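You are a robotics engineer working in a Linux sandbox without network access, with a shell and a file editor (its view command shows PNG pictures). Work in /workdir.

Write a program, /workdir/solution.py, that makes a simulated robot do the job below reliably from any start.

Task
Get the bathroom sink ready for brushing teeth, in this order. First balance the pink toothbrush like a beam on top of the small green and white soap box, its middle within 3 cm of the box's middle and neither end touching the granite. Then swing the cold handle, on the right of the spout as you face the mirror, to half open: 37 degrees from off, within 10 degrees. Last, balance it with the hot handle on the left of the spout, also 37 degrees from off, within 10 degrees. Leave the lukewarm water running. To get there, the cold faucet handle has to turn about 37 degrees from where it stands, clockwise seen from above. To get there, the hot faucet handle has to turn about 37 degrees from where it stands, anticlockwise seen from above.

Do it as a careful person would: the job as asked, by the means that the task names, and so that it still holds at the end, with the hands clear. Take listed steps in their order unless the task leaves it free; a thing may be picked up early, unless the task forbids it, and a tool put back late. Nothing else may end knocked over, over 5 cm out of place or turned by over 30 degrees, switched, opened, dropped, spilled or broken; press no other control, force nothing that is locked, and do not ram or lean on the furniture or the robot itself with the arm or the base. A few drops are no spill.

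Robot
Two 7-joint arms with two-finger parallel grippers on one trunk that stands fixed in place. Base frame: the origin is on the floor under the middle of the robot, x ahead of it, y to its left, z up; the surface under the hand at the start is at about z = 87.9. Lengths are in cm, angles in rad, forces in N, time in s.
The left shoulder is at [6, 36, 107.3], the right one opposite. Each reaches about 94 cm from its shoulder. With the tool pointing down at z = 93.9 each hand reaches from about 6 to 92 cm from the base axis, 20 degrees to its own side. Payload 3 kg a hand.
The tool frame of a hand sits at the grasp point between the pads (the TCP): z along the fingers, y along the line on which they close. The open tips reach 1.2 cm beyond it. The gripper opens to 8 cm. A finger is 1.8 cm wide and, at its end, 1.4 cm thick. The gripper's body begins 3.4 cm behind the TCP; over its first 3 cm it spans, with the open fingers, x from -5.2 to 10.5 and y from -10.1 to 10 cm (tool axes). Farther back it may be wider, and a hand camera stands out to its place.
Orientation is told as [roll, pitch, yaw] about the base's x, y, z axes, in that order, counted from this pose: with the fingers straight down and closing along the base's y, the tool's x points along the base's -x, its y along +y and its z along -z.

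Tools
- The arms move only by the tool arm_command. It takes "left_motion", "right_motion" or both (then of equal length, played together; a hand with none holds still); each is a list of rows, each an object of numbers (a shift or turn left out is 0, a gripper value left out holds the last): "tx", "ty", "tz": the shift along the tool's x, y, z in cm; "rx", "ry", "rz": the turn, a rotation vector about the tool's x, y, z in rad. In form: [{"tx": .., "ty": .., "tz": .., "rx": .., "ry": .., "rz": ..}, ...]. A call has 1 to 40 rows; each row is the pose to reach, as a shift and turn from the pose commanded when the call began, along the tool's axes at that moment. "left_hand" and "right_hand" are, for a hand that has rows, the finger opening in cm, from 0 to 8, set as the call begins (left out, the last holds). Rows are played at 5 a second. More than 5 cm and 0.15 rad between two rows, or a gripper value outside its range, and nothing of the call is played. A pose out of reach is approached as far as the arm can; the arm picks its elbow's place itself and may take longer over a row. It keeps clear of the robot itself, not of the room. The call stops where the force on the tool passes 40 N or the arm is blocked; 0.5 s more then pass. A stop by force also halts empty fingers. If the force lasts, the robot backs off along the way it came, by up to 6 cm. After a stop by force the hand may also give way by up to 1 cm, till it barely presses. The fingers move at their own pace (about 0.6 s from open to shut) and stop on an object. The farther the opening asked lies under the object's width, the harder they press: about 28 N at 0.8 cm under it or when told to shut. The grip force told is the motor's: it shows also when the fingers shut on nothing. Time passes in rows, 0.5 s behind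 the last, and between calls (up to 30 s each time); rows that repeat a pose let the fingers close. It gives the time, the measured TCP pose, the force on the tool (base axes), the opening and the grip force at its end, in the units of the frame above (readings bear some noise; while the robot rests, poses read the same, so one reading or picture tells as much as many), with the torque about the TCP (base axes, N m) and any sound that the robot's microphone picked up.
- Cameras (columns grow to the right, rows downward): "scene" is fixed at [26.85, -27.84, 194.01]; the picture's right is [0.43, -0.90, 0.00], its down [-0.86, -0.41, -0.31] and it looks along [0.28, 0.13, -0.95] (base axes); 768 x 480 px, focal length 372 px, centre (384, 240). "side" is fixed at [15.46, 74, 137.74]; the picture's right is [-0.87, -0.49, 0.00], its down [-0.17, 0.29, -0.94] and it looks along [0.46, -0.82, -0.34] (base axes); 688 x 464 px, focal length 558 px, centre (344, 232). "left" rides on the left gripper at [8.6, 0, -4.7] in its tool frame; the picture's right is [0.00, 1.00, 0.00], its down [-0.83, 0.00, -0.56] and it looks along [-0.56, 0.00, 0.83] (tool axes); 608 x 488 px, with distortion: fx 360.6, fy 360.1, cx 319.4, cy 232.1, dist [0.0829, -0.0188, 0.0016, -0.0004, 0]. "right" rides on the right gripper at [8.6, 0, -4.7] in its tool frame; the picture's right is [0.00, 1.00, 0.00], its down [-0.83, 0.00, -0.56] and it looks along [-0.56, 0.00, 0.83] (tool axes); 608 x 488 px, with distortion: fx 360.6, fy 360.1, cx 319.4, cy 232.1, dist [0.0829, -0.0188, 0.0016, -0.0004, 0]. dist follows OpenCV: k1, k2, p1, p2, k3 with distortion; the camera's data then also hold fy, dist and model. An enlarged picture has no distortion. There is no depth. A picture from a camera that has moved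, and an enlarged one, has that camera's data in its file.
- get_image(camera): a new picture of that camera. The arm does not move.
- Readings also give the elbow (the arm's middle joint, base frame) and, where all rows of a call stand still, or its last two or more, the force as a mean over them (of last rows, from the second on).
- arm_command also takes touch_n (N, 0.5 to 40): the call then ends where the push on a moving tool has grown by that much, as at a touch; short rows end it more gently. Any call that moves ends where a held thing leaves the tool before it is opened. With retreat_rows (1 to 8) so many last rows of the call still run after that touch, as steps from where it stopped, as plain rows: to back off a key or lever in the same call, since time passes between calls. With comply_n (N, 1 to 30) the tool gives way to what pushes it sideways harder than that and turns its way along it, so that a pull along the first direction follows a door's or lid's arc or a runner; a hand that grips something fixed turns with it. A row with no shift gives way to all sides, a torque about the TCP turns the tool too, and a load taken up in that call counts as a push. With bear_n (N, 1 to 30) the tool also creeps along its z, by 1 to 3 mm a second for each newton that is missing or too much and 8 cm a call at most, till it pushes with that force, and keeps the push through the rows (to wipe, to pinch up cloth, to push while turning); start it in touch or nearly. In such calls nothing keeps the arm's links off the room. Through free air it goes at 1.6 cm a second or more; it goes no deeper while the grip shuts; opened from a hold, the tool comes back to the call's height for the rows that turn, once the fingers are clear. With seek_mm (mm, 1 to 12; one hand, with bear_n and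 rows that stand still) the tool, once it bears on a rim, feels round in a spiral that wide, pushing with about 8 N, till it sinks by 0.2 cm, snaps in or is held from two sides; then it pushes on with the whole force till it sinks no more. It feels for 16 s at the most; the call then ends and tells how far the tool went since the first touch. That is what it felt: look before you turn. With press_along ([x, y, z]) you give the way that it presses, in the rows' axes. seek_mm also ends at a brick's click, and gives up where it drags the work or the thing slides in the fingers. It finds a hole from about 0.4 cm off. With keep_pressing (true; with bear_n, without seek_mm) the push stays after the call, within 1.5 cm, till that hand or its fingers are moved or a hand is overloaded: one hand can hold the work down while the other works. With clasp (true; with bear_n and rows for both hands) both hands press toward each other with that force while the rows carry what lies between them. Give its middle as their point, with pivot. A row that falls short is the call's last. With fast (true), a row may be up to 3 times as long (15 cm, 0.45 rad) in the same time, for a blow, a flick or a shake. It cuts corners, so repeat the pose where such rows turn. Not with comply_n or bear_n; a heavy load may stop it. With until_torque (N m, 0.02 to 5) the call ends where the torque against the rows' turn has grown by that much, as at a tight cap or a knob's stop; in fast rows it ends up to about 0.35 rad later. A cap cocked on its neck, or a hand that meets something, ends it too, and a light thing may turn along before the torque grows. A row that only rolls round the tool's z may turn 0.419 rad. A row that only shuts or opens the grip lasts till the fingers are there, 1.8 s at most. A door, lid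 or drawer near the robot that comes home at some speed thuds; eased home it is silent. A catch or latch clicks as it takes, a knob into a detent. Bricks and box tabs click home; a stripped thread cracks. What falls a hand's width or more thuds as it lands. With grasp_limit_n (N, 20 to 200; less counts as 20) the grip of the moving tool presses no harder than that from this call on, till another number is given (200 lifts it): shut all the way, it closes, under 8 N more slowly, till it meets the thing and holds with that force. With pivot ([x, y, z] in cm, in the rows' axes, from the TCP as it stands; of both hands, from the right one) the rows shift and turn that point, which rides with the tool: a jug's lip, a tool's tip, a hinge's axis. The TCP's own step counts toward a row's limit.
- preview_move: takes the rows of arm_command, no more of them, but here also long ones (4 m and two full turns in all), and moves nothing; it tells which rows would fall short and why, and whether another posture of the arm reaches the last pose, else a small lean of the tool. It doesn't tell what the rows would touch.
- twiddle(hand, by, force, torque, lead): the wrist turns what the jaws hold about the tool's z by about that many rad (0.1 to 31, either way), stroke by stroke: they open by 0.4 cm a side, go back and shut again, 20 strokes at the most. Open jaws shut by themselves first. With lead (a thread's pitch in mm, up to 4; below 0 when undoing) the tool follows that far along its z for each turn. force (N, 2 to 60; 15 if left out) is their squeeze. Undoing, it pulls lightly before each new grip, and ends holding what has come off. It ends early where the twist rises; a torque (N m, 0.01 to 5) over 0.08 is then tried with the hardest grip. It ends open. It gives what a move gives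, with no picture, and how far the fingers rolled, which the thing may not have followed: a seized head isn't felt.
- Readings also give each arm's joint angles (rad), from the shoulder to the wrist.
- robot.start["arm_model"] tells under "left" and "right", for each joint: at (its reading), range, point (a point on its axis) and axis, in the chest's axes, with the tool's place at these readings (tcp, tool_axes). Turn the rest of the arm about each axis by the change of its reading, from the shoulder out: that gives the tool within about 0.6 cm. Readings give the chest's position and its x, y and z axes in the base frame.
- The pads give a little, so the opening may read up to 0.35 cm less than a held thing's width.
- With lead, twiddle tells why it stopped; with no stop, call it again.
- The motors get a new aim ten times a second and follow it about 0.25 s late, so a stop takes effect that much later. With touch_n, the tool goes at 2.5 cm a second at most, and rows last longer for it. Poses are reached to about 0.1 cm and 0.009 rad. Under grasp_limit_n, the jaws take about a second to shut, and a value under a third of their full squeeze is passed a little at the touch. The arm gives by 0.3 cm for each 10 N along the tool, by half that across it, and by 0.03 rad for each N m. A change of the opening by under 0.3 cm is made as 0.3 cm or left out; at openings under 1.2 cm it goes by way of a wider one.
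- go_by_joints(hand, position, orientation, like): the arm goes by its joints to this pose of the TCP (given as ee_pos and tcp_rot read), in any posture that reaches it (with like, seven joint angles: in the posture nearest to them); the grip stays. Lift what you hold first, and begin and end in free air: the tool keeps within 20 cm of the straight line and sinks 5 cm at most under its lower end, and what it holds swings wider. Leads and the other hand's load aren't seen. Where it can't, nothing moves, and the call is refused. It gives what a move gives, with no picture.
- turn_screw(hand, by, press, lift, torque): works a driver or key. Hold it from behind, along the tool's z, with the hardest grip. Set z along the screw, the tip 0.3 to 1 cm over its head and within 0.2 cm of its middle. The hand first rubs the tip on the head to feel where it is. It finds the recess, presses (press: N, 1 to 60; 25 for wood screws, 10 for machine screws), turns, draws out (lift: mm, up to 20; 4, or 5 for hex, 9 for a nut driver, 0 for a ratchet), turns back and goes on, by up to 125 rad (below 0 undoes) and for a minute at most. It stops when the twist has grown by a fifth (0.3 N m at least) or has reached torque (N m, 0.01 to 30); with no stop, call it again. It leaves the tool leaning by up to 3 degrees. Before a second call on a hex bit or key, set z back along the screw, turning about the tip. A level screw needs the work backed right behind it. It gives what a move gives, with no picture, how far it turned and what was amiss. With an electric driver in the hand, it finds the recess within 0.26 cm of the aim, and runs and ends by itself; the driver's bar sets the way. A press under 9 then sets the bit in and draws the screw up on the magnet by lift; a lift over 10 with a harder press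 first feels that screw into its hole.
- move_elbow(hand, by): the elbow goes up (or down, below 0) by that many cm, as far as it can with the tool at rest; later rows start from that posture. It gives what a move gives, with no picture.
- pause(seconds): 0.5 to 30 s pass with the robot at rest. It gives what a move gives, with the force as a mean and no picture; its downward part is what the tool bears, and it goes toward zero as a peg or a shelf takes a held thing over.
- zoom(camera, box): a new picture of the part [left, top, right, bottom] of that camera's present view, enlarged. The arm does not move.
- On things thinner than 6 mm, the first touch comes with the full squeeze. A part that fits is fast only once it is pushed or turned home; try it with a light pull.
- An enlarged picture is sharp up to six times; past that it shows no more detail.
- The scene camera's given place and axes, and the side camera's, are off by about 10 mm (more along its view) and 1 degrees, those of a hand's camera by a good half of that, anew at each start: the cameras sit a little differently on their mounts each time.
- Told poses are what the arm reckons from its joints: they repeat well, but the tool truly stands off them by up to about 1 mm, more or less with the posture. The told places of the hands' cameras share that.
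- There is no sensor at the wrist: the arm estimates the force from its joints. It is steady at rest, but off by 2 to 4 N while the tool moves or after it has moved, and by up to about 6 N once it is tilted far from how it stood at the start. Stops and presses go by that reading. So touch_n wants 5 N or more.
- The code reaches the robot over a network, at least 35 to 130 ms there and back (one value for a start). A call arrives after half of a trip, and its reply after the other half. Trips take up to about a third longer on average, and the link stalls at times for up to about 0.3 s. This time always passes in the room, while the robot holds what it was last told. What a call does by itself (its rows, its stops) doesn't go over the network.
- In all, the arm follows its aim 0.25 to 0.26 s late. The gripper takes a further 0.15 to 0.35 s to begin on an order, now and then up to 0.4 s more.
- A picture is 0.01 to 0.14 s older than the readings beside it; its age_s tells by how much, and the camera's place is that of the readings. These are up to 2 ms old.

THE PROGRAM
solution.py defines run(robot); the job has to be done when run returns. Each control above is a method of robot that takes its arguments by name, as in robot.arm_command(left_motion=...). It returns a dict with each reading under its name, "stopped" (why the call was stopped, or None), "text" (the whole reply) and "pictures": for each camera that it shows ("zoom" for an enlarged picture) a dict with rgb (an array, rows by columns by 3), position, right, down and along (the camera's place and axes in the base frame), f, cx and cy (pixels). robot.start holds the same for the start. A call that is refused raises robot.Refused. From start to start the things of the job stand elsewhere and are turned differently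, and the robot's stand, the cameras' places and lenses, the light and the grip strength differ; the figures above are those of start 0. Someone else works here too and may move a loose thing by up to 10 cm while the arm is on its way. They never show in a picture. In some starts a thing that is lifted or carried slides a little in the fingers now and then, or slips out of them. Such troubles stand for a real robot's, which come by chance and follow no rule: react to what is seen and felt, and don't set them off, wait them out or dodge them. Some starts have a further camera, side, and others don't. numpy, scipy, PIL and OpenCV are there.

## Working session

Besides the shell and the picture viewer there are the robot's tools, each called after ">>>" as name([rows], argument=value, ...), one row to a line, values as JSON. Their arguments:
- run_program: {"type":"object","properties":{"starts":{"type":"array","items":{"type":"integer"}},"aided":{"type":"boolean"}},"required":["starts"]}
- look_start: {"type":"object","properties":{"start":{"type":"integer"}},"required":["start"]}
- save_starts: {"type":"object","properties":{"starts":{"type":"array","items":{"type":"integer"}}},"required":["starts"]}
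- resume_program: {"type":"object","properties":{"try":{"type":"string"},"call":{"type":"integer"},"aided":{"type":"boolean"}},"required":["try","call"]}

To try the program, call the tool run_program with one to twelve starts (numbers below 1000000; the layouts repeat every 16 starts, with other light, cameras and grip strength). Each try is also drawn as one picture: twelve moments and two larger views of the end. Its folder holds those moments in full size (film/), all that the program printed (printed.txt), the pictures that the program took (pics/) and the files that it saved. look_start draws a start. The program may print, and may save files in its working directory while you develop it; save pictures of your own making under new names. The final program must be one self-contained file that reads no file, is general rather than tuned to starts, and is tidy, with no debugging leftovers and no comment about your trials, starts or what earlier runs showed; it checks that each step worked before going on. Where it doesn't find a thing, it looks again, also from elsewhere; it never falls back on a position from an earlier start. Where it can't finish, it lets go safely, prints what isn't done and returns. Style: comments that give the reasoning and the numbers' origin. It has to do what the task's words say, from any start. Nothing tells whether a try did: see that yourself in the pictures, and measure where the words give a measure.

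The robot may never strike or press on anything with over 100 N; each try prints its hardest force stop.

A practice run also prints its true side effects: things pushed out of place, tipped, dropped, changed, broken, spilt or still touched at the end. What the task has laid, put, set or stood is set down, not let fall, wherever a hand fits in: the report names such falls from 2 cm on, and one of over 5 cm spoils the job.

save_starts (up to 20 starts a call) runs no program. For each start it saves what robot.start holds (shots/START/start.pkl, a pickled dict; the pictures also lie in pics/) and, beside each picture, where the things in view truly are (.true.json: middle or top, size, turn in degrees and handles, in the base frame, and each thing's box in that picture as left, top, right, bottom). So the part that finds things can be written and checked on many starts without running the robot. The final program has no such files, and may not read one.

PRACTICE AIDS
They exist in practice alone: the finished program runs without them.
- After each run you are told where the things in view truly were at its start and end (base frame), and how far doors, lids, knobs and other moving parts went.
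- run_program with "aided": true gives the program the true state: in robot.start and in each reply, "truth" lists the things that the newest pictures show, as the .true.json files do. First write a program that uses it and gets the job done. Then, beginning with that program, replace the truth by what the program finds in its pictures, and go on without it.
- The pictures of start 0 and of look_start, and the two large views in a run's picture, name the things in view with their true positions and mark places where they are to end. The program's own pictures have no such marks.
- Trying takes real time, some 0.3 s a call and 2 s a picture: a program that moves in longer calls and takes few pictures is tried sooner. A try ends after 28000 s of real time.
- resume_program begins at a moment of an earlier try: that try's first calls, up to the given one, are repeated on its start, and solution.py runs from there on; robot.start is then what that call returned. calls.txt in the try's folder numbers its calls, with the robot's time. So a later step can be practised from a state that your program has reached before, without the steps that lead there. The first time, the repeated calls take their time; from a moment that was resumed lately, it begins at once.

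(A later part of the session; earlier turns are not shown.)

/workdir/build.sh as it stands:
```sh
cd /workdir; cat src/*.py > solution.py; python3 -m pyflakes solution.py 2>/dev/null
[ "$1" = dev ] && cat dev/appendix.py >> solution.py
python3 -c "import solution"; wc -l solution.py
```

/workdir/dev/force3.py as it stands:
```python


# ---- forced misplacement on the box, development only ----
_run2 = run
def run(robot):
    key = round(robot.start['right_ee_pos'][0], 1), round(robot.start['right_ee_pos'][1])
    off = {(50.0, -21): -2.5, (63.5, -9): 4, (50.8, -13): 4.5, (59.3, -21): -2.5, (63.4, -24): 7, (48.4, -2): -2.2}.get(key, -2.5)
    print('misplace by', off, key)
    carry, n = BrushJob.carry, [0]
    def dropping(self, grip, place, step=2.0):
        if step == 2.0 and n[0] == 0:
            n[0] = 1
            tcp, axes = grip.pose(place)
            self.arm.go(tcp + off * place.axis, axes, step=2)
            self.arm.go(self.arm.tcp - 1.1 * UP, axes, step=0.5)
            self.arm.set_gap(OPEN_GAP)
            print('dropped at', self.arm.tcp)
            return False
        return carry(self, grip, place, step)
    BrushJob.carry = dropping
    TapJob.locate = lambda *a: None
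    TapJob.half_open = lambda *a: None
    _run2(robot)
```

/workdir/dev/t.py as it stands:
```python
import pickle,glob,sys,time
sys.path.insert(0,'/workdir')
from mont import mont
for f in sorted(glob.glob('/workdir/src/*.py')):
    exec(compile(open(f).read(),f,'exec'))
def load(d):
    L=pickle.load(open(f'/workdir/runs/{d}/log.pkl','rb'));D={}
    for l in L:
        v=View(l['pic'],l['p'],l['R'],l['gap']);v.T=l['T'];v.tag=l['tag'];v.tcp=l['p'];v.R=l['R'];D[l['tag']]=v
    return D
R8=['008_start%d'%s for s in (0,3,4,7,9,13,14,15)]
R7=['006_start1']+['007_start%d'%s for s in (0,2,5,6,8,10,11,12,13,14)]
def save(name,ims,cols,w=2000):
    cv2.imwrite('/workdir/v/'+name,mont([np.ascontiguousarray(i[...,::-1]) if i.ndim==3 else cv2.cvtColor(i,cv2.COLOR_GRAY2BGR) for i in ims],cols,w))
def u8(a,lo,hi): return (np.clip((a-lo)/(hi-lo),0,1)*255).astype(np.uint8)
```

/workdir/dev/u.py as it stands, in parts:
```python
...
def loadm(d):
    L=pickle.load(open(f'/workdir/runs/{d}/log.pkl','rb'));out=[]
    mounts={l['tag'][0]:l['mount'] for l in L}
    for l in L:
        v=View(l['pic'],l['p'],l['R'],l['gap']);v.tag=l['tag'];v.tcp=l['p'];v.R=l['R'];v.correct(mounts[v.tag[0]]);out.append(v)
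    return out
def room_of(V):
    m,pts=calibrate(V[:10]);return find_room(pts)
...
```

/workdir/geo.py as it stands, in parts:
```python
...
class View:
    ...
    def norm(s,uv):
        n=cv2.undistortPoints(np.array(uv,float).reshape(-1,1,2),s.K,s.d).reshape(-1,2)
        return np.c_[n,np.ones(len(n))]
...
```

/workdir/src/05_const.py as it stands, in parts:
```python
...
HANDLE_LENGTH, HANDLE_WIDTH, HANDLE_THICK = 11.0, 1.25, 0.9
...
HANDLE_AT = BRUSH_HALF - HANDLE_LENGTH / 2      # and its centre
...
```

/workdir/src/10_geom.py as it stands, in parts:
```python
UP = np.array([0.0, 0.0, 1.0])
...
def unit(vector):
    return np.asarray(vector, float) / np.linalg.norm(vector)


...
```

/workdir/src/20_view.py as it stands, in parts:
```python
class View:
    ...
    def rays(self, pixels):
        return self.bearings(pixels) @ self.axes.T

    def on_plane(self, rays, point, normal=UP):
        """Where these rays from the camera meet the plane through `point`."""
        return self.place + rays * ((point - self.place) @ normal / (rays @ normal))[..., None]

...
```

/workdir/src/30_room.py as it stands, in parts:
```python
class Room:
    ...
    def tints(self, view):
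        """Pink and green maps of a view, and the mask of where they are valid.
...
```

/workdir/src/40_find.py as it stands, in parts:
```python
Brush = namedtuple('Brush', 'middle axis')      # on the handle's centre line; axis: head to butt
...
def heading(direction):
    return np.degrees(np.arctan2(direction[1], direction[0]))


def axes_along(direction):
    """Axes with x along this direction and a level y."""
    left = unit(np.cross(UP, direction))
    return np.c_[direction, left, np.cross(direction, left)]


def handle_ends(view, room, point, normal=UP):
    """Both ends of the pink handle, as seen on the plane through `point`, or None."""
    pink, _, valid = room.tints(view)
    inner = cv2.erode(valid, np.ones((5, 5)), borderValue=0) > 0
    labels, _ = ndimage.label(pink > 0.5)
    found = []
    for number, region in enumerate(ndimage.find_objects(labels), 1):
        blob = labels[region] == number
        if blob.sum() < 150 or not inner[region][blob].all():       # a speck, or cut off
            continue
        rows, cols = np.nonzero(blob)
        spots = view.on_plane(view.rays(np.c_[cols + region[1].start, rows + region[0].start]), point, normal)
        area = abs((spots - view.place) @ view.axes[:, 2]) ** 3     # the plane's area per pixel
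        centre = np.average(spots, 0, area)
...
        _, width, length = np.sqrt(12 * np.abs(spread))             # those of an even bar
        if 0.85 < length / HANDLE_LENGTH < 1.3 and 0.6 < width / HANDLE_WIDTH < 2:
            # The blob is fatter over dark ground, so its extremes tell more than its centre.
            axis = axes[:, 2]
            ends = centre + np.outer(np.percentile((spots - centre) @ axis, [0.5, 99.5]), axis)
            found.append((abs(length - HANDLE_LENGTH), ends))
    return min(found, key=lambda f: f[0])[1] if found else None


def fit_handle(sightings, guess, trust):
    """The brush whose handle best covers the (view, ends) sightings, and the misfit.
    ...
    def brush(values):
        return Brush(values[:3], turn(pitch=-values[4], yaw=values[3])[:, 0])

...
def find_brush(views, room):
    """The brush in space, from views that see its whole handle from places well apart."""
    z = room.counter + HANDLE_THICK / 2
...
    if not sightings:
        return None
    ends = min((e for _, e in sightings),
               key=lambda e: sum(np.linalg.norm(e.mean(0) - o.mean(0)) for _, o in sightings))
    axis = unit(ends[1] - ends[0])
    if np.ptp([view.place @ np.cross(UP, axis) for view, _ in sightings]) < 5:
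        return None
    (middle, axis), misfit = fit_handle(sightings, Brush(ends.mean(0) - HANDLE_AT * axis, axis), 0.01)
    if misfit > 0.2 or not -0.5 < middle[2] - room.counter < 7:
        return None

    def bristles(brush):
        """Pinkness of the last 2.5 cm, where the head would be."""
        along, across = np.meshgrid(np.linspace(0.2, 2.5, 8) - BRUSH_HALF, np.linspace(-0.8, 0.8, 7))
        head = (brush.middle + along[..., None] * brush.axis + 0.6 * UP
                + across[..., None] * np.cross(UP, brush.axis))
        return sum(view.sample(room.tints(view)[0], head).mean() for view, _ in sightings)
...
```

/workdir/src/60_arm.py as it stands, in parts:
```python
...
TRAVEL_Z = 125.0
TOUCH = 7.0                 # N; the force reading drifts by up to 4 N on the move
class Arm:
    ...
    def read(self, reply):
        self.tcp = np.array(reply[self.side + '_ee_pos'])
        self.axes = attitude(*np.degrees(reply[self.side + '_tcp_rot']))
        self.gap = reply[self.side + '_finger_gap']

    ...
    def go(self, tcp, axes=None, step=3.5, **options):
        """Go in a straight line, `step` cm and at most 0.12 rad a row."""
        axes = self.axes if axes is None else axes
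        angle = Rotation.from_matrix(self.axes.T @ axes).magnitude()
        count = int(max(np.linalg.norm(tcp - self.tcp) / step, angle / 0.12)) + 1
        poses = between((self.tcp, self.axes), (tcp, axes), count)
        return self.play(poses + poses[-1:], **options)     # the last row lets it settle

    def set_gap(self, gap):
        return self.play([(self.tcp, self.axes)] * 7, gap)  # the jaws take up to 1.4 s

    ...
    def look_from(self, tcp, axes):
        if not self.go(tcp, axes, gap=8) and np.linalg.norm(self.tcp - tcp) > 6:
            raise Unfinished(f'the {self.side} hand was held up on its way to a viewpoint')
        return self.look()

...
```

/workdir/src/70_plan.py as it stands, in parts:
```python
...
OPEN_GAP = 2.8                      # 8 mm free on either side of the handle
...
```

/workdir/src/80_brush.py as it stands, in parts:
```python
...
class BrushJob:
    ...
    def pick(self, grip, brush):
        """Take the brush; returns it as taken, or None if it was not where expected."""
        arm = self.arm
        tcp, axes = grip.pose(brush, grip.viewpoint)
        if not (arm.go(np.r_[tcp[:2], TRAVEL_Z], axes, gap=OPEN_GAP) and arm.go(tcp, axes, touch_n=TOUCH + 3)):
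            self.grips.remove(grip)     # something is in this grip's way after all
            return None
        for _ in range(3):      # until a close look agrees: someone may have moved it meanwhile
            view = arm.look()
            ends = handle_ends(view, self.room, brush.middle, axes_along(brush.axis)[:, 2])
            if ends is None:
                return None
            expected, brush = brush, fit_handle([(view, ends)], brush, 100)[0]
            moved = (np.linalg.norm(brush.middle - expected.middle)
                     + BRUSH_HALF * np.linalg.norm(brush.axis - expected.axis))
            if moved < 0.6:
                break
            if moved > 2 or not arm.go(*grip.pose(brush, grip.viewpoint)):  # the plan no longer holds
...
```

>>> run_program(starts=[0,1,5,10,13])

```text
start 0: the program ran to its end; ended at 161 s after 103 calls; force stops 0; side effects: none; picture: runs/018_start0/film.png
truly, at the start (base frame, cm): pink toothbrush middle [45.1, -45.8, 88.6], turned 180.0 degrees; bar soap box middle [76.4, -39.8, 89.5], turned -61.0 degrees; cold faucet handle middle [77.7, 16.2, 94.4], turned to 0.0 degrees (shut 0.0, open 75.0); hot faucet handle middle [77.7, 28.9, 94.4], turned to 0.0 degrees (shut 0.0, open 75.0); orange washcloth middle [43.5, -17.3, 89.0], its own corners [[52.5, -7.1, 88.2], [50.9, -6.8, 88.7], [50.9, -6.5, 89.3], [52.6, -8.7, 89.7]], 27% lying open; bathroom spray trigger middle [64.4, 51.7, 108.7], turned to -0.0 degrees (shut 0.0, open 22.0); mini hair clip middle [60.0, -14.4, 88.4], turned -170.0 degrees; mini hair clip jaw middle [60.0, -14.0, 88.4], turned to -0.0 degrees (shut 0.0, open 55.0); tall plastic cup middle [71.5, -12.6, 96.3], turned -125.0 degrees; mini hair clip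 jaw middle [56.5, -9.3, 88.4], turned to -0.0 degrees (shut 0.0, open 55.0); mini hair clip middle [56.9, -9.4, 88.4], turned -110.0 degrees; blue soap pump middle [74.7, 7.1, 107.2], slid to -0.0 (shut 0.0, open 1.3); lilac soap pump middle [78.4, -2.1, 104.4], slid to -0.0 (shut 0.0, open 1.3); sink drain lift rod middle [80.9, 22.6, 95.1], slid to -0.0 (shut 0.0, open 2.4); bathroom spray middle [66.3, 55.0, 100.9], turned -30.0 degrees; blue soap bottle middle [75.2, 6.5, 96.1], turned -145.0 degrees
truly, at the end (base frame, cm): pink toothbrush middle [74.7, -39.4, 91.8], turned 138.0 degrees; bar soap box middle [76.4, -39.8, 89.5], turned -61.0 degrees; cold faucet handle middle [77.7, 16.2, 94.4], turned to 0.0 degrees (shut 0.0, open 75.0); hot faucet handle middle [77.7, 28.9, 94.4], turned to 0.0 degrees (shut 0.0, open 75.0); orange washcloth middle [43.5, -17.3, 89.0], its own corners [[52.5, -7.1, 88.2], [50.9, -6.8, 88.7], [50.9, -6.5, 89.3], [52.6, -8.7, 89.7]], 27% lying open; bathroom spray trigger middle [64.4, 51.7, 108.7], turned to -0.0 degrees (shut 0.0, open 22.0); paper towel roll middle [63.4, -61.4, 102.3], turned 180.0 degrees; wipes tub lid middle [55.7, 62.7, 109.4], turned to -0.0 degrees (shut 0.0, open 120.0)
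truly, parts that move: cold faucet handle turns from 0 (shut) to 75 (open) degrees: 0 at the start, 0 to 0 on the way, 0 at the end; hot faucet handle turns from 0 (shut) to 75 (open) degrees: 0 at the start, 0 to 0 on the way, 0 at the end; bathroom spray trigger turns from 0 (shut) to 22 (open) degrees: -0 at the start, -0 to -0 on the way, -0 at the end; mini hair clip jaw turns from 0 (shut) to 55 (open) degrees: -0 at the start, -0 to -0 on the way, -0 at the end; mini hair clip jaw turns from 0 (shut) to 55 (open) degrees: -0 at the start, -0 to -0 on the way, -0 at the end; blue soap pump slides from 0 (shut) to 13 (open) mm: -0 at the start, -0 to -0 on the way, -0 at the end; lilac soap pump slides from 0 (shut) to 13 (open) mm: -0 at the start, -0 to -0 on the way, -0 at the end; sink drain lift rod slides from 0 (shut) to 24 (open) mm: -0 at the start, -0 to -0 on the way, -0 at the end
misplace by -2.5 (50.0, -21)
[10] find_brush Brush[ 45.02 -45.93  88.38] h-0.1 p-0.0
[10] find_box Box[ 76.32 -39.88  91.13] 300
[12] plan 0.60 Grip-0.8 z[ 0.21  0.   -0.98] cam-1 Brush[ 74.8  -39.5   91.58] h-42.1 p-0.0 True
[14] pick Brush[ 45.09 -45.86  88.38] h-0.1 p-0.0
dropped at [ 72.32 -37.11  92.86]
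[24] find_brush Brush[ 72.99 -37.86  91.58] h-41.6 p0.0
[24] find_box Box[ 76.32 -39.88  91.13] 300
[26] plan 0.70 Grip-0.8 z[ 0.21  0.   -0.98] cam-1 Brush[ 74.8  -39.5   91.58] h-41.6 p-0.0 True
[28] pick Brush[ 72.93 -37.75  91.58] h-41.9 p0.0
[29] box_match 0.99
[39] find_brush Brush[ 74.76 -39.72  91.58] h-40.9 p0.0
[39] find_box Box[ 76.32 -39.88  91.13] 300
elbow out [np.float64(51.68), np.float64(37.3)]

start 1: the program ran to its end; ended at 239 s after 203 calls; force stops 0; side effects: none; picture: runs/018_start1/film.png
truly, at the start (base frame, cm): pink toothbrush middle [44.5, -35.9, 88.6], turned 180.0 degrees; bar soap box middle [58.9, -34.6, 89.5], turned 98.0 degrees; cold faucet handle middle [72.7, 21.2, 94.4], turned to 0.0 degrees (shut 0.0, open 75.0); hot faucet handle middle [72.7, 34.0, 94.4], turned to 0.0 degrees (shut 0.0, open 75.0); bathroom spray trigger middle [59.4, 56.7, 108.7], turned to -0.0 degrees (shut 0.0, open 22.0); lilac soap pump middle [73.4, 2.9, 104.4], slid to -0.0 (shut 0.0, open 1.3); tall plastic cup middle [66.5, -7.6, 96.3], turned -125.0 degrees; blue soap pump middle [69.8, 12.1, 107.2], slid to -0.0 (shut 0.0, open 1.3); glass spray trigger middle [71.2, 61.4, 111.5], turned to -0.0 degrees (shut 0.0, open 22.0); lilac soap bottle middle [74.0, 2.4, 94.7], turned -130.0 degrees; bathroom spray middle [61.3, 60.0, 100.9], turned -30.0 degrees; sink drain lift rod middle [75.9, 27.6, 95.1], slid to -0.0 (shut 0.0, open 2.4); blue soap bottle middle [70.2, 11.5, 96.1], turned -145.0 degrees; wipes tub middle [50.8, 67.7, 98.4], turned -80.0 degrees; glass spray middle [72.4, 65.0, 102.3], turned -20.0 degrees; orange washcloth middle [38.5, -12.3, 89.0], its own corners [[47.5, -2.1, 88.2], [45.9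, -1.8, 88.7], [45.9, -1.5, 89.3], [47.6, -3.7, 89.7]], 27% lying open
truly, at the end (base frame, cm): pink toothbrush middle [62.7, -34.7, 91.6], turned 178.0 degrees; bar soap box middle [58.9, -34.6, 89.5], turned 98.0 degrees; cold faucet handle middle [72.7, 21.2, 94.4], turned to 0.0 degrees (shut 0.0, open 75.0); hot faucet handle middle [72.7, 34.0, 94.4], turned to 0.0 degrees (shut 0.0, open 75.0); bathroom spray trigger middle [59.4, 56.7, 108.7], turned to -0.0 degrees (shut 0.0, open 22.0); orange washcloth middle [38.5, -12.3, 89.0], its own corners [[47.5, -2.1, 88.2], [45.9, -1.8, 88.7], [45.9, -1.5, 89.3], [47.6, -3.7, 89.7]], 27% lying open; wipes tub middle [50.8, 67.7, 98.4], turned -80.0 degrees; mini hair clip middle [55.0, -9.4, 88.4], turned -170.0 degrees; mini hair clip jaw middle [55.0, -9.0, 88.4], turned to -0.0 degrees (shut 0.0, open 55.0); bathroom spray middle [61.3, 60.0, 100.9], turned -30.0 degrees; mini hair clip jaw middle [51.5, -4.2, 88.4], turned to -0.0 degrees (shut 0.0, open 55.0); mini hair clip middle [51.9, -4.4, 88.4], turned -110.0 degrees; glass spray trigger middle [71.2, 61.4, 111.5], turned to -0.0 degrees (shut 0.0, open 22.0)
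truly, parts that move: cold faucet handle turns from 0 (shut) to 75 (open) degrees: 0 at the start, 0 to 0 on the way, 0 at the end; hot faucet handle turns from 0 (shut) to 75 (open) degrees: 0 at the start, 0 to 0 on the way, 0 at the end; bathroom spray trigger turns from 0 (shut) to 22 (open) degrees: -0 at the start, -0 to -0 on the way, -0 at the end; lilac soap pump slides from 0 (shut) to 13 (open) mm: -0 at the start, -0 to -0 on the way, -0 at the end; blue soap pump slides from 0 (shut) to 13 (open) mm: -0 at the start, -0 to -0 on the way, -0 at the end; glass spray trigger turns from 0 (shut) to 22 (open) degrees: -0 at the start, -0 to -0 on the way, -0 at the end; sink drain lift rod slides from 0 (shut) to 24 (open) mm: -0 at the start, -0 to -0 on the way, -0 at the end; mini hair clip jaw turns from 0 (shut) to 55 (open) degrees: -0 at the start, -0 to -0 on the way, -0 at the end
misplace by 4 (63.5, -9)
[10] find_brush Brush[ 44.42 -35.99  88.34] h-0.1 p0.0
[10] find_box Box[ 58.74 -34.77  91.09] 96
[12] plan 0.13 Grip2.0 z[ 0.  0. -1.] cam-1 Brush[ 57.6  -34.77  91.54] h-0.1 p-0.0 True
[14] pick Brush[ 44.41 -36.    88.34] h-0.0 p0.0
dropped at [ 63.65 -34.84  92.84]
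[24] find_brush None
[24] find_box Box[ 58.74 -34.77  91.09] 96
[34] find_brush None
[34] find_box Box[ 58.74 -34.77  91.09] 96
[44] find_brush None
[44] find_box Box[ 58.74 -34.77  91.09] 96
[54] find_brush None
[54] find_box Box[ 58.74 -34.77  91.09] 96
[64] find_brush None
[64] find_box Box[ 58.74 -34.77  91.09] 96
[74] find_brush None
[74] find_box Box[ 58.74 -34.77  91.09] 96
[84] find_brush None
[84] find_box Box[ 58.74 -34.77  91.09] 96
[94] find_brush None
[94] find_box Box[ 58.74 -34.77  91.09] 96
Not done: balancing the toothbrush, half opening the cold lever, half opening the hot lever (the toothbrush was not found).
elbow out [np.float64(58.7), np.float64(36.11)]

start 5: the program ran to its end; ended at 158 s after 102 calls; force stops 0; side effects: none; picture: runs/018_start5/film.png
truly, at the start (base frame, cm): pink toothbrush middle [40.4, -43.3, 88.6], turned 180.0 degrees; bar soap box middle [65.6, -51.2, 89.5], turned 171.0 degrees; cold faucet handle middle [67.7, 6.2, 94.4], turned to 0.0 degrees (shut 0.0, open 75.0); hot faucet handle middle [67.7, 19.0, 94.4], turned to 0.0 degrees (shut 0.0, open 75.0); lilac soap pump middle [68.4, -12.1, 104.4], slid to -0.0 (shut 0.0, open 1.3); tall plastic cup middle [61.5, -22.6, 96.3], turned -125.0 degrees; blue soap pump middle [64.7, -2.9, 107.2], slid to -0.0 (shut 0.0, open 1.3); sink drain lift rod middle [70.9, 12.6, 95.1], slid to -0.0 (shut 0.0, open 2.4); lilac soap bottle middle [69.0, -12.6, 94.7], turned -130.0 degrees; bathroom spray trigger middle [54.4, 41.8, 108.7], turned to -0.0 degrees (shut 0.0, open 22.0); blue soap bottle middle [65.2, -3.5, 96.1], turned -145.0 degrees; bathroom spray middle [56.3, 45.0, 100.9], turned -30.0 degrees; glass spray middle [67.4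, 50.0, 102.3], turned -20.0 degrees; orange washcloth middle [33.5, -27.3, 89.0], its own corners [[42.5, -17.1, 88.2], [40.9, -16.8, 88.7], [40.9, -16.5, 89.3], [42.6, -18.7, 89.7]], 27% lying open; wipes tub middle [45.8, 52.7, 98.4], turned -80.0 degrees
truly, at the end (base frame, cm): pink toothbrush middle [64.2, -50.9, 91.8], turned 137.0 degrees; bar soap box middle [65.6, -51.2, 89.5], turned 171.0 degrees; cold faucet handle middle [67.7, 6.2, 94.4], turned to 0.0 degrees (shut 0.0, open 75.0); hot faucet handle middle [67.7, 19.0, 94.4], turned to 0.0 degrees (shut 0.0, open 75.0); bathroom spray trigger middle [54.4, 41.8, 108.7], turned to -0.0 degrees (shut 0.0, open 22.0); orange washcloth middle [33.5, -27.3, 89.0], its own corners [[42.5, -17.1, 88.2], [40.9, -16.8, 88.7], [40.9, -16.5, 89.3], [42.6, -18.7, 89.7]], 27% lying open; blue soap pump middle [64.7, -2.9, 107.2], slid to -0.0 (shut 0.0, open 1.3); tall plastic cup middle [61.5, -22.6, 96.3], turned -125.0 degrees; mini hair clip middle [50.0, -24.4, 88.4], turned -170.0 degrees; mini hair clip jaw middle [50.0, -24.0, 88.4], turned to -0.0 degrees (shut 0.0, open 55.0); mini hair clip jaw middle [46.5, -19.2, 88.4], turned to -0.0 degrees (shut 0.0, open 55.0); mini hair clip middle [46.8, -19.4, 88.4], turned -110.0 degrees; bathroom spray middle [56.3, 45.0, 100.9], turned -30.0 degrees; wipes tub middle [45.8, 52.7, 98.4], turned -80.0 degrees
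truly, parts that move: cold faucet handle turns from 0 (shut) to 75 (open) degrees: 0 at the start, 0 to 0 on the way, 0 at the end; hot faucet handle turns from 0 (shut) to 75 (open) degrees: 0 at the start, 0 to 0 on the way, 0 at the end; lilac soap pump slides from 0 (shut) to 13 (open) mm: -0 at the start, -0 to -0 on the way, -0 at the end; blue soap pump slides from 0 (shut) to 13 (open) mm: -0 at the start, -0 to -0 on the way, -0 at the end; sink drain lift rod slides from 0 (shut) to 24 (open) mm: -0 at the start, -0 to -0 on the way, -0 at the end; bathroom spray trigger turns from 0 (shut) to 22 (open) degrees: -0 at the start, -0 to -0 on the way, -0 at the end; mini hair clip jaw turns from 0 (shut) to 55 (open) degrees: -0 at the start, -0 to -0 on the way, -0 at the end; mini hair clip jaw turns from 0 (shut) to 55 (open) degrees: -0 at the start, -0 to -0 on the way, -0 at the end
misplace by -2.5 (59.3, -21)
[10] find_brush Brush[ 40.32 -43.39  88.4 ] h-0.0 p-0.0
[10] find_box Box[ 65.49 -51.23  91.15] 174
[12] plan 0.44 Grip-0.8 z[ 0.  0. -1.] cam-1 Brush[ 63.97 -50.85  91.6 ] h-36.0 p-0.0 True
[14] pick Brush[ 40.32 -43.37  88.4 ] h-0.1 p-0.0
dropped at [ 61.41 -48.8   92.77]
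[24] find_brush Brush[ 61.98 -49.7   91.6 ] h-36.5 p0.0
[24] find_box Box[ 65.69 -51.23  91.15] 174
[26] plan 0.45 Grip-0.8 z[ 0.21  0.   -0.98] cam-1 Brush[ 64.17 -50.85  91.6 ] h-42.5 p-0.0 True
[28] pick Brush[ 61.82 -49.61  91.6 ] h-36.1 p0.0
[29] box_match 0.92
[39] find_brush Brush[ 64.27 -51.05  91.6 ] h-42.7 p0.0
[39] find_box Box[ 65.69 -51.23  91.15] 174
elbow out [np.float64(49.7), np.float64(38.49)]

start 10: the program ran to its end; ended at 312 s after 239 calls; force stops 0; side effects: none; picture: runs/018_start10/film.png
truly, at the start (base frame, cm): pink toothbrush middle [46.6, -42.4, 88.6], turned 180.0 degrees; bar soap box middle [66.0, -33.6, 89.5], turned 28.0 degrees; cold faucet handle middle [77.7, 16.2, 94.4], turned to 0.0 degrees (shut 0.0, open 75.0); hot faucet handle middle [77.7, 28.9, 94.4], turned to 0.0 degrees (shut 0.0, open 75.0); tall plastic cup middle [71.5, -12.6, 96.3], turned -125.0 degrees; bathroom spray trigger middle [64.4, 51.7, 108.7], turned to -0.0 degrees (shut 0.0, open 22.0); mini hair clip middle [60.0, -14.4, 88.4], turned -170.0 degrees; mini hair clip jaw middle [60.0, -14.0, 88.4], turned to -0.0 degrees (shut 0.0, open 55.0); lilac soap pump middle [78.4, -2.1, 104.4], slid to -0.0 (shut 0.0, open 1.3); mini hair clip middle [56.9, -9.4, 88.4], turned -110.0 degrees; mini hair clip jaw middle [56.5, -9.3, 88.4], turned to -0.0 degrees (shut 0.0, open 55.0); wipes tub lid middle [55.7, 62.7, 109.4], turned to -0.0 degrees (shut 0.0, open 120.0); orange washcloth middle [43.5, -17.3, 89.0], its own corners [[52.5, -7.1, 88.2], [50.9, -6.8, 88.7], [50.9, -6.5, 89.3], [52.6, -8.7, 89.7]], 27% lying open; lilac soap bottle middle [79.0, -2.6, 94.7], turned -130.0 degrees; blue soap pump middle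 [74.7, 7.1, 107.2], slid to -0.0 (shut 0.0, open 1.3); bathroom spray middle [66.3, 55.0, 100.9], turned -30.0 degrees
truly, at the end (base frame, cm): pink toothbrush middle [73.1, -32.6, 91.1], turned 168.0 degrees; bar soap box middle [66.0, -33.6, 89.5], turned 28.0 degrees; cold faucet handle middle [77.7, 16.2, 94.4], turned to 0.0 degrees (shut 0.0, open 75.0); hot faucet handle middle [77.7, 28.9, 94.4], turned to 0.0 degrees (shut 0.0, open 75.0); bathroom spray trigger middle [64.4, 51.7, 108.7], turned to -0.0 degrees (shut 0.0, open 22.0); wipes tub lid middle [55.7, 62.7, 109.4], turned to -0.0 degrees (shut 0.0, open 120.0); paper towel roll middle [63.4, -61.4, 102.3], turned 180.0 degrees; orange washcloth middle [43.5, -17.3, 89.0], its own corners [[52.5, -7.1, 88.2], [50.9, -6.8, 88.7], [50.9, -6.5, 89.3], [52.6, -8.7, 89.7]], 27% lying open; wipes tub middle [55.8, 62.7, 98.4], turned -80.0 degrees
truly, parts that move: cold faucet handle turns from 0 (shut) to 75 (open) degrees: 0 at the start, 0 to 0 on the way, 0 at the end; hot faucet handle turns from 0 (shut) to 75 (open) degrees: 0 at the start, 0 to 0 on the way, 0 at the end; bathroom spray trigger turns from 0 (shut) to 22 (open) degrees: -0 at the start, -0 to -0 on the way, -0 at the end; mini hair clip jaw turns from 0 (shut) to 55 (open) degrees: -0 at the start, -0 to -0 on the way, -0 at the end; lilac soap pump slides from 0 (shut) to 13 (open) mm: -0 at the start, -0 to -0 on the way, -0 at the end; mini hair clip jaw turns from 0 (shut) to 55 (open) degrees: -0 at the start, -0 to -0 on the way, -0 at the end; wipes tub lid turns from 0 (shut) to 120 (open) degrees: -0 at the start, -0 to -0 on the way, -0 at the end; blue soap pump slides from 0 (shut) to 13 (open) mm: -0 at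 the start, -0 to -0 on the way, -0 at the end
misplace by 7 (63.4, -24)
[10] find_brush Brush[ 46.69 -42.38  88.35] h-0.0 p-0.0
[10] find_box Box[ 65.95 -33.47  91.1 ] 30
[12] plan 0.09 Grip2.0 z[ 0.  0. -1.] cam-1 Brush[ 65.19 -33.47  91.55] h-0.0 p-0.0 True
[14] pick Brush[ 46.54 -42.33  88.35] h-0.2 p-0.0
  hindered right [ 48.58 -42.33  93.63] for [ 48.54 -42.34  93.8 ] {} stopped in row 4 (right hand): the held thing left the tool; the commanded pose is now the measured one
[24] find_brush Brush[ 46.59 -42.27  88.35] h-0.6 p-0.0
[24] find_box Box[ 65.95 -33.47  91.1 ] 30
[26] plan 0.09 Grip2.0 z[ 0.  0. -1.] cam-1 Brush[ 65.19 -33.47  91.55] h-0.6 p-0.0 True
[28] pick Brush[ 46.45 -42.25  88.35] h-0.6 p-0.0
dropped at [ 74.27 -33.57  92.71]
[38] find_brush Brush[ 73.14 -32.75  91.  ] h-10.3 p-17.7
[38] find_box Box[ 65.95 -33.47  91.1 ] 30
[40] plan 0.36 Grip0.6 z[ 0.21  0.   -0.98] cam-1 Brush[ 65.19 -33.09  91.55] h-10.3 p-0.0 True
  hindered right [ 70.98 -34.01 124.99] for [ 75.55 -33.19 125.  ] {} None
[40] pick None
[50] find_brush Brush[ 73.14 -32.64  90.83] h-11.3 p-15.7
[50] find_box Box[ 65.95 -33.47  91.1 ] 30
[52] plan 0.53 Grip2.0 z[ 0.21  0.   -0.98] cam-1 Brush[ 65.19 -33.09  91.55] h-11.3 p-0.0 True
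  hindered right [ 71.66 -34.04 124.96] for [ 76.75 -33.36 125.  ] {} None
[52] pick None
[62] find_brush None
[62] find_box Box[ 65.95 -33.47  91.1 ] 30
[72] find_brush Brush[ 73.3  -32.62  90.7 ] h-10.6 p-17.2
[72] find_box Box[ 65.95 -33.47  91.1 ] 30
[74] plan 0.91 Grip-0.8 z[ 0.21  0.   -0.98] cam-1 Brush[ 65.19 -33.09  91.55] h-10.6 p-0.0 True
  hindered right [ 72.1  -33.37 124.94] for [ 74.25 -32.8  125.  ] {} None
[74] pick None
[84] find_brush None
[84] find_box Box[ 65.95 -33.47  91.1 ] 30
[94] find_brush None
[94] find_box Box[ 65.95 -33.47  91.1 ] 30
[104] find_brush Brush[ 73.23 -32.67  90.93] h-10.3 p-17.5
[104] find_box Box[ 65.95 -33.47  91.1 ] 30
Not done: balancing the toothbrush, half opening the cold lever, half opening the hot lever (the toothbrush does not lie well on the box).
elbow out [np.float64(62.0), np.float64(36.39)]

start 13: the program ran to its end; ended at 207 s after 134 calls; force stops 0; side effects: none; picture: runs/018_start13/film.png
truly, at the start (base frame, cm): pink toothbrush middle [48.0, -35.9, 88.6], turned -180.0 degrees; bar soap box middle [62.5, -19.5, 89.5], turned -77.0 degrees; cold faucet handle middle [67.7, 26.2, 94.4], turned to 0.0 degrees (shut 0.0, open 75.0); hot faucet handle middle [67.7, 39.0, 94.4], turned to 0.0 degrees (shut 0.0, open 75.0); tall plastic cup middle [61.5, -2.6, 96.3], turned -125.0 degrees; lilac soap pump middle [68.4, 7.9, 104.4], slid to -0.0 (shut 0.0, open 1.3); mini hair clip jaw middle [50.0, -4.0, 88.4], turned to -0.0 degrees (shut 0.0, open 55.0); mini hair clip middle [50.0, -4.4, 88.4], turned -170.0 degrees; mini hair clip middle [46.9, 0.6, 88.4], turned -110.0 degrees; mini hair clip jaw middle [46.5, 0.8, 88.4], turned to -0.0 degrees (shut 0.0, open 55.0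); blue soap pump middle [64.7, 17.1, 107.2], slid to -0.0 (shut 0.0, open 1.3); orange washcloth middle [33.5, -7.2, 89.0], its own corners [[42.5, 2.9, 88.2], [40.9, 3.2, 88.7], [40.9, 3.5, 89.3], [42.6, 1.3, 89.7]], 27% lying open; lilac soap bottle middle [69.0, 7.4, 94.7], turned -130.0 degrees; blue soap bottle middle [65.2, 16.5, 96.1], turned -145.0 degrees; sink drain lift rod middle [70.9, 32.6, 95.1], slid to -0.0 (shut 0.0, open 2.4); bathroom spray middle [56.2, 65.0, 100.9], turned -30.0 degrees
truly, at the end (base frame, cm): pink toothbrush middle [61.6, -20.1, 91.8], turned -143.0 degrees; bar soap box middle [62.5, -19.5, 89.5], turned -77.0 degrees; cold faucet handle middle [67.7, 26.2, 94.4], turned to 0.0 degrees (shut 0.0, open 75.0); hot faucet handle middle [67.7, 39.0, 94.4], turned to 0.0 degrees (shut 0.0, open 75.0); bathroom spray trigger middle [54.3, 61.8, 108.7], turned to -0.0 degrees (shut 0.0, open 22.0); orange washcloth middle [33.5, -7.2, 89.0], its own corners [[42.5, 2.9, 88.2], [40.9, 3.2, 88.7], [40.9, 3.5, 89.3], [42.6, 1.3, 89.7]], 27% lying open; blue soap pump middle [64.7, 17.1, 107.2], slid to -0.0 (shut 0.0, open 1.3); mini hair clip middle [50.0, -4.4, 88.4], turned -170.0 degrees; tall plastic cup middle [61.5, -2.6, 96.3], turned -125.0 degrees; mini hair clip jaw middle [50.0, -4.0, 88.4], turned to -0.0 degrees (shut 0.0, open 55.0); mini hair clip jaw middle [46.5, 0.8, 88.4], turned to -0.0 degrees (shut 0.0, open 55.0); mini hair clip middle [46.9, 0.6, 88.4], turned -110.0 degrees; bathroom spray middle [56.2, 65.0, 100.9], turned -30.0 degrees; paper towel roll middle [53.4, -51.4, 102.3], turned -180.0 degrees
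truly, parts that move: cold faucet handle turns from 0 (shut) to 75 (open) degrees: 0 at the start, 0 to 0 on the way, 0 at the end; hot faucet handle turns from 0 (shut) to 75 (open) degrees: 0 at the start, 0 to 0 on the way, 0 at the end; lilac soap pump slides from 0 (shut) to 13 (open) mm: -0 at the start, -0 to -0 on the way, -0 at the end; mini hair clip jaw turns from 0 (shut) to 55 (open) degrees: -0 at the start, -0 to -0 on the way, -0 at the end; mini hair clip jaw turns from 0 (shut) to 55 (open) degrees: -0 at the start, -0 to -0 on the way, -0 at the end; blue soap pump slides from 0 (shut) to 13 (open) mm: -0 at the start, -0 to -0 on the way, -0 at the end; sink drain lift rod slides from 0 (shut) to 24 (open) mm: -0 at the start, -0 to -0 on the way, -0 at the end; mini hair clip jaw turns from 0 (shut) to 55 (open) degrees: -0 at the start, -0 to -0 on the way, -0 at the end
misplace by -2.2 (48.4, -2)
[10] find_brush Brush[ 47.88 -36.09  88.38] h0.1 p-0.0
[10] find_box Box[ 62.29 -19.74  91.13] 282
[12] plan 0.20 Grip0.6 z[ 0.21  0.   -0.98] cam-1 Brush[ 61.53 -20.12  91.58] h42.1 p0.0 True
[13] pick None
[23] find_brush Brush[ 44.76 -28.18  88.38] h1.9 p0.0
[23] find_box Box[ 62.29 -19.74  91.13] 282
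[25] plan 0.20 Grip0.6 z[ 0.21  0.   -0.98] cam-1 Brush[ 61.53 -20.12  91.58] h37.9 p0.0 True
[27] pick Brush[ 44.65 -28.11  88.38] h2.0 p0.0
dropped at [ 60.28 -21.05  92.86]
[37] find_brush Brush[ 59.91 -21.5   91.58] h37.6 p0.0
[37] find_box Box[ 62.29 -19.74  91.13] 282
[39] plan 0.16 Grip0.6 z[ 0.21  0.   -0.98] cam-1 Brush[ 61.53 -20.12  91.58] h37.6 p0.0 True
[41] pick Brush[ 59.93 -21.48  91.58] h37.9 p0.0
[42] box_match 0.98
[52] find_brush Brush[ 61.55 -20.23  91.58] h36.8 p0.0
[52] find_box Box[ 62.29 -19.74  91.13] 282
elbow out [np.float64(47.5), np.float64(36.0)]
```

```bash
cd /workdir; cat > dev/t20.py <<'E'
exec(open('/workdir/dev/u.py').read())
np.set_printoptions(precision=2,suppress=True)
def blobs(view,room,point,normal=UP):
    pink, _, valid = room.tints(view)
    inner = cv2.erode(valid, np.ones((5, 5)), borderValue=0) > 0
    labels, _ = ndimage.label(pink > 0.5); out=[]
    for number, region in enumerate(ndimage.find_objects(labels), 1):
        blob = labels[region] == number
        if blob.sum() < 150: continue
        rows, cols = np.nonzero(blob)
        spots = view.on_plane(view.rays(np.c_[cols + region[1].start, rows + region[0].start]), point, normal)
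        area = abs((spots - view.place) @ view.axes[:, 2]) ** 3
        spread, axes = np.linalg.eigh(np.cov(spots.T, aweights=area))
        _, width, length = np.sqrt(12 * np.abs(spread))
        if length>4: out.append('%s%.2f/%.2f'%('' if inner[region][blob].all() else 'cut ',length/11,width/1.25))
    return out
ims=[]
for d,i in (('018_start1',24),('018_start10',62),('018_start10',38),('016_start4',76)):
    V=loadm(d);room=room_of(V)
    print(d,[blobs(v,room,(room.counter+.45)*UP) for v in V[i-10:i]])
    if len(ims)<10: ims+=[v.rgb for v in V[i-10:i:2]]
save('far.png',ims,5)
E
python3 dev/t20.py
```

```text
018_start1 [['0.74/1.59'], ['0.73/1.53'], ['0.78/1.59'], ['0.76/1.51'], ['0.71/1.22'], ['0.73/1.21'], ['0.78/1.21'], ['0.77/1.20'], ['0.83/1.33'], ['0.83/1.25']]
018_start10 [['0.73/1.28'], ['0.72/1.19'], ['0.76/1.24'], ['0.76/1.20'], ['0.74/1.41'], ['0.75/1.44'], [], [], ['0.85/1.22'], ['0.85/1.27']]
018_start10 [['0.74/1.17'], ['0.72/1.30'], ['0.76/1.28'], ['0.75/1.36'], ['0.76/1.50'], ['0.79/1.51'], [], [], ['0.85/1.33'], ['0.86/1.38']]
016_start4 [['1.18/1.19'], ['1.18/1.17'], ['1.11/1.38'], ['1.24/1.36'], ['1.24/0.69'], ['1.24/0.91'], ['1.04/1.22'], ['cut 0.38/1.16'], ['1.06/1.20'], ['1.07/1.14']]
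```

View /workdir/v/far.png

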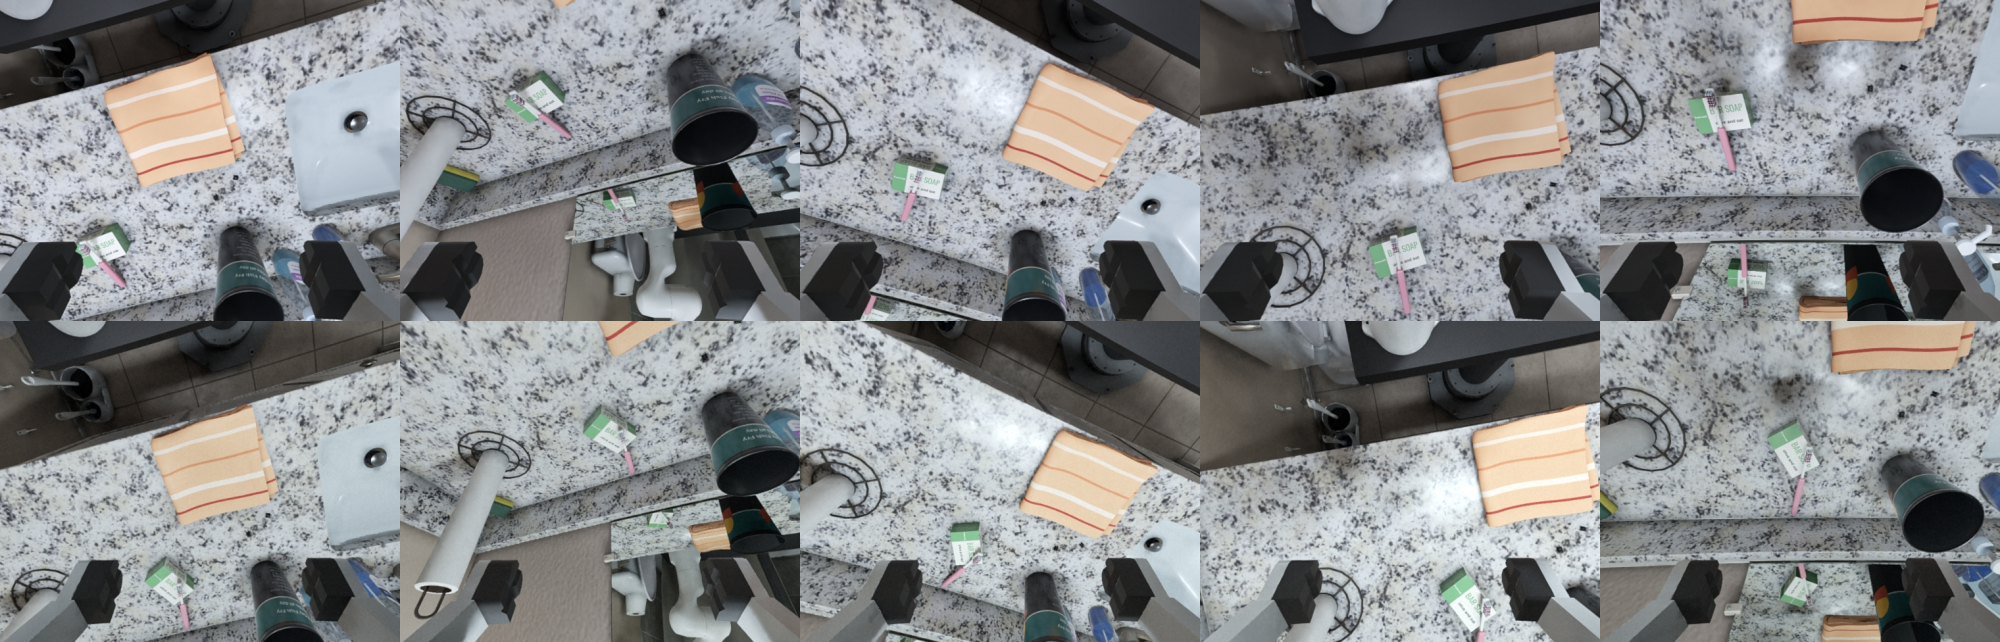

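```bash
cd /workdir; cp src/40_find.py dev/find_old.py; cat > dev/sub.py <<'E'
def sub(p,*pairs):
    s=open(p).read()
    for a,b in pairs:
        assert s.count(a)==1,(p,a,s.count(a))
        s=s.replace(a,b)
    open(p,'w').write(s)
E
python3 - <<'E'
exec(open('dev/sub.py').read())
sub('src/40_find.py',
('''def handle_ends(view, room, point, normal=UP):
    """Both ends of the pink handle, as seen on the plane through `point`, or None."""
''','''def handle_ends(view, room, near, slack=0.22):
    """Both ends of the pink handle, as seen on the plane of the brush `near`, or None.

    Its thickness makes it look 7 % longer than it is; `slack` is the share allowed beyond that.
    """
'''),
('''        spots = view.on_plane(view.rays(np.c_[cols + region[1].start, rows + region[0].start]), point, normal)
''','''        rays = view.rays(np.c_[cols + region[1].start, rows + region[0].start])
        spots = view.on_plane(rays, near.middle, axes_along(near.axis)[:, 2])
'''),
("if 0.85 < length / HANDLE_LENGTH < 1.3 and","if abs(length / HANDLE_LENGTH - 1.07) < slack and"),
('''    sightings = [(view, ends) for view in views if (ends := handle_ends(view, room, z * UP)) is not None]
    if not sightings:
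        return None
    ends = min((e for _, e in sightings),
               key=lambda e: sum(np.linalg.norm(e.mean(0) - o.mean(0)) for _, o in sightings))
    axis = unit(ends[1] - ends[0])
    if np.ptp([view.place @ np.cross(UP, axis) for view, _ in sightings]) < 5:
        return None
    (middle, axis), misfit = fit_handle(sightings, Brush(ends.mean(0) - HANDLE_AT * axis, axis), 0.01)
''','''    middle, axis = z * UP, room.axes[:, 0]
    for slack in (0.45, 0.22):      # leaning on the box, it looks up to 30 % off until its slope is known
        sightings = [(view, handle_ends(view, room, Brush(middle, axis), slack)) for view in views]
        sightings = [(view, ends) for view, ends in sightings if ends is not None]
        if not sightings:
            return None
        ends = min((e for _, e in sightings),
                   key=lambda e: sum(np.linalg.norm(e.mean(0) - o.mean(0)) for _, o in sightings))
        axis = unit(ends[1] - ends[0])
        if np.ptp([view.place @ np.cross(UP, axis) for view, _ in sightings]) < 5:
            return None
        (middle, axis), misfit = fit_handle(sightings, Brush(ends.mean(0) - HANDLE_AT * axis, axis), 0.01)
'''))
sub('src/80_brush.py',
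("handle_ends(view, self.room, brush.middle, axes_along(brush.axis)[:, 2])","handle_ends(view, self.room, brush)"),
('''        if not (arm.go(np.r_[tcp[:2], TRAVEL_Z], axes, gap=OPEN_GAP) and arm.go(tcp, axes, touch_n=TOUCH + 3)):
''','''        if not (arm.travel(np.r_[tcp[:2], TRAVEL_Z], axes, OPEN_GAP) and arm.go(tcp, axes, touch_n=TOUCH + 3)):
'''))
sub('src/60_arm.py',
('''    def set_gap(self, gap):''','''    def travel(self, tcp, axes, gap):
        """Go through free air. High up the arm reaches less far, so it may end 6 cm short."""
        self.go(tcp, axes, gap=gap)
        return np.linalg.norm(self.tcp - tcp) < 6

    def set_gap(self, gap):'''),
("        if not self.go(tcp, axes, gap=8) and np.linalg.norm(self.tcp - tcp) > 6:","        if not self.travel(tcp, axes, 8):"))
E
sh build.sh dev
cat > dev/t21.py <<'E'
exec(open('/workdir/dev/u.py').read())
import re
from multiprocessing import Pool
np.set_printoptions(precision=2,suppress=True)
def job(d):
    cv2.setNumThreads(1)
    txt=open(f'/workdir/runs/{d}/printed.txt').read()
    V=loadm(d);room=room_of(V);out=[]
    for n,rest in re.findall(r'\[(\d+)\] find_brush (.*)',txt):
        n=int(n);b=find_brush(V[n-10:n],room)
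        m=re.match(r'Brush\[(.*)\] h(\S+) p(\S+)',rest)
        if m and b is not None:
            old=np.array(m[1].split(),float);dev=np.linalg.norm(old-b.middle);dh=abs(float(m[2])-heading(b.axis))
            if dev>0.12 or dh>0.5: out.append(f'{d} {n} old {rest} new {b.middle} {heading(b.axis):.1f} {np.degrees(np.arcsin(b.axis[2])):.1f}')
            else: out.append('')
        else: out.append(f'{d} {n} old {rest} new {b}')
    return out
D=[d for d in sorted(os.listdir('/workdir/runs')) if d[:3]>='011' and os.path.exists(f'/workdir/runs/{d}/log.pkl')]
with Pool(os.cpu_count()) as p: R=sum(p.map(job,D),[])
print(len(R),'surveys'); print('\n'.join(r for r in R if r))
E
nproc; time python3 dev/t21.py
```

```text
1137 solution.py
2
163 surveys
011_start10 10 old Brush[ 46.87 -42.37  88.32] h-0.1 p-0.0 new [ 46.67 -42.37  88.32] -0.1 -0.0
011_start10 23 old Brush[ 65.1  -33.34  91.52] h-0.1 p-0.0 new [ 64.91 -33.34  91.52] -0.1 -0.0
011_start11 23 old Brush[ 69.48 -29.19  91.61] h-30.3 p0.0 new [ 69.28 -29.07  91.61] -30.3 0.0
011_start12 33 old Brush[ 70.2  -37.76  91.53] h-42.0 p0.0 new [ 69.92 -37.51  91.53] -42.0 0.0
011_start13 23 old Brush[ 61.23 -20.57  91.59] h29.9 p0.0 new [ 61.12 -20.63  91.59] 29.9 0.0
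011_start14 94 old Brush[ 62.25 -57.81  91.62] h-1.5 p0.0 new [ 61.86 -57.8   91.62] -1.5 0.0
011_start15 23 old Brush[ 68.68 -44.11  91.52] h-0.2 p0.0 new [ 68.51 -44.11  91.52] -0.2 0.0
011_start3 23 old Brush[ 73.61 -40.06  91.56] h-35.2 p0.0 new [ 73.31 -39.85  91.56] -35.2 0.0
011_start9 23 old Brush[ 65.86 -38.11  91.52] h-0.1 p-0.0 new [ 65.71 -38.11  91.52] -0.1 -0.0
017_start9 24 old Brush[ 61.06 -36.58  90.79] h-7.5 p16.3 new [ 61.2  -36.61  90.67] -7.4 16.5
018_start1 24 old None new Brush(middle=array([ 62.72, -34.75,  91.13]), axis=array([ 0.95, -0.04, -0.31]))
018_start1 34 old None new Brush(middle=array([ 62.74, -34.77,  91.05]), axis=array([ 0.95, -0.04, -0.3 ]))
018_start1 44 old None new Brush(middle=array([ 62.75, -34.77,  91.07]), axis=array([ 0.95, -0.04, -0.3 ]))
018_start1 54 old None new Brush(middle=array([ 62.73, -34.77,  91.12]), axis=array([ 0.95, -0.04, -0.31]))
018_start1 64 old None new Brush(middle=array([ 62.76, -34.78,  91.06]), axis=array([ 0.95, -0.04, -0.3 ]))
018_start1 74 old None new Brush(middle=array([ 62.75, -34.79,  91.06]), axis=array([ 0.95, -0.04, -0.3 ]))
018_start1 84 old None new Brush(middle=array([ 62.73, -34.78,  91.11]), axis=array([ 0.95, -0.04, -0.31]))
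018_start1 94 old None new Brush(middle=array([ 62.74, -34.79,  91.06]), axis=array([ 0.95, -0.04, -0.3 ]))
018_start10 38 old Brush[ 73.14 -32.75  91.  ] h-10.3 p-17.7 new [ 73.16 -32.66  90.84] -11.2 -15.3
018_start10 50 old Brush[ 73.14 -32.64  90.83] h-11.3 p-15.7 new [ 73.29 -32.63  90.75] -11.3 -15.2
018_start10 62 old None new Brush(middle=array([ 73.24, -32.57,  90.65]), axis=array([ 0.95, -0.2 , -0.24]))
018_start10 72 old Brush[ 73.3  -32.62  90.7 ] h-10.6 p-17.2 new [ 73.17 -32.69  90.91] -10.9 -15.6
018_start10 84 old None new Brush(middle=array([ 73.25, -32.6 ,  90.8 ]), axis=array([ 0.95, -0.19, -0.26]))
018_start10 94 old None new Brush(middle=array([ 73.26, -32.56,  90.74]), axis=array([ 0.95, -0.19, -0.25]))
018_start10 104 old Brush[ 73.23 -32.67  90.93] h-10.3 p-17.5 new [ 73.14 -32.63  90.92] -11.3 -15.2
real	7m32.926s
user	14m43.466s
sys	0m10.778s
```

```bash
cd /workdir; sh build.sh dev; cat dev/force3.py >> solution.py; python3 -c "import solution"
```

```text
1137 solution.py
```

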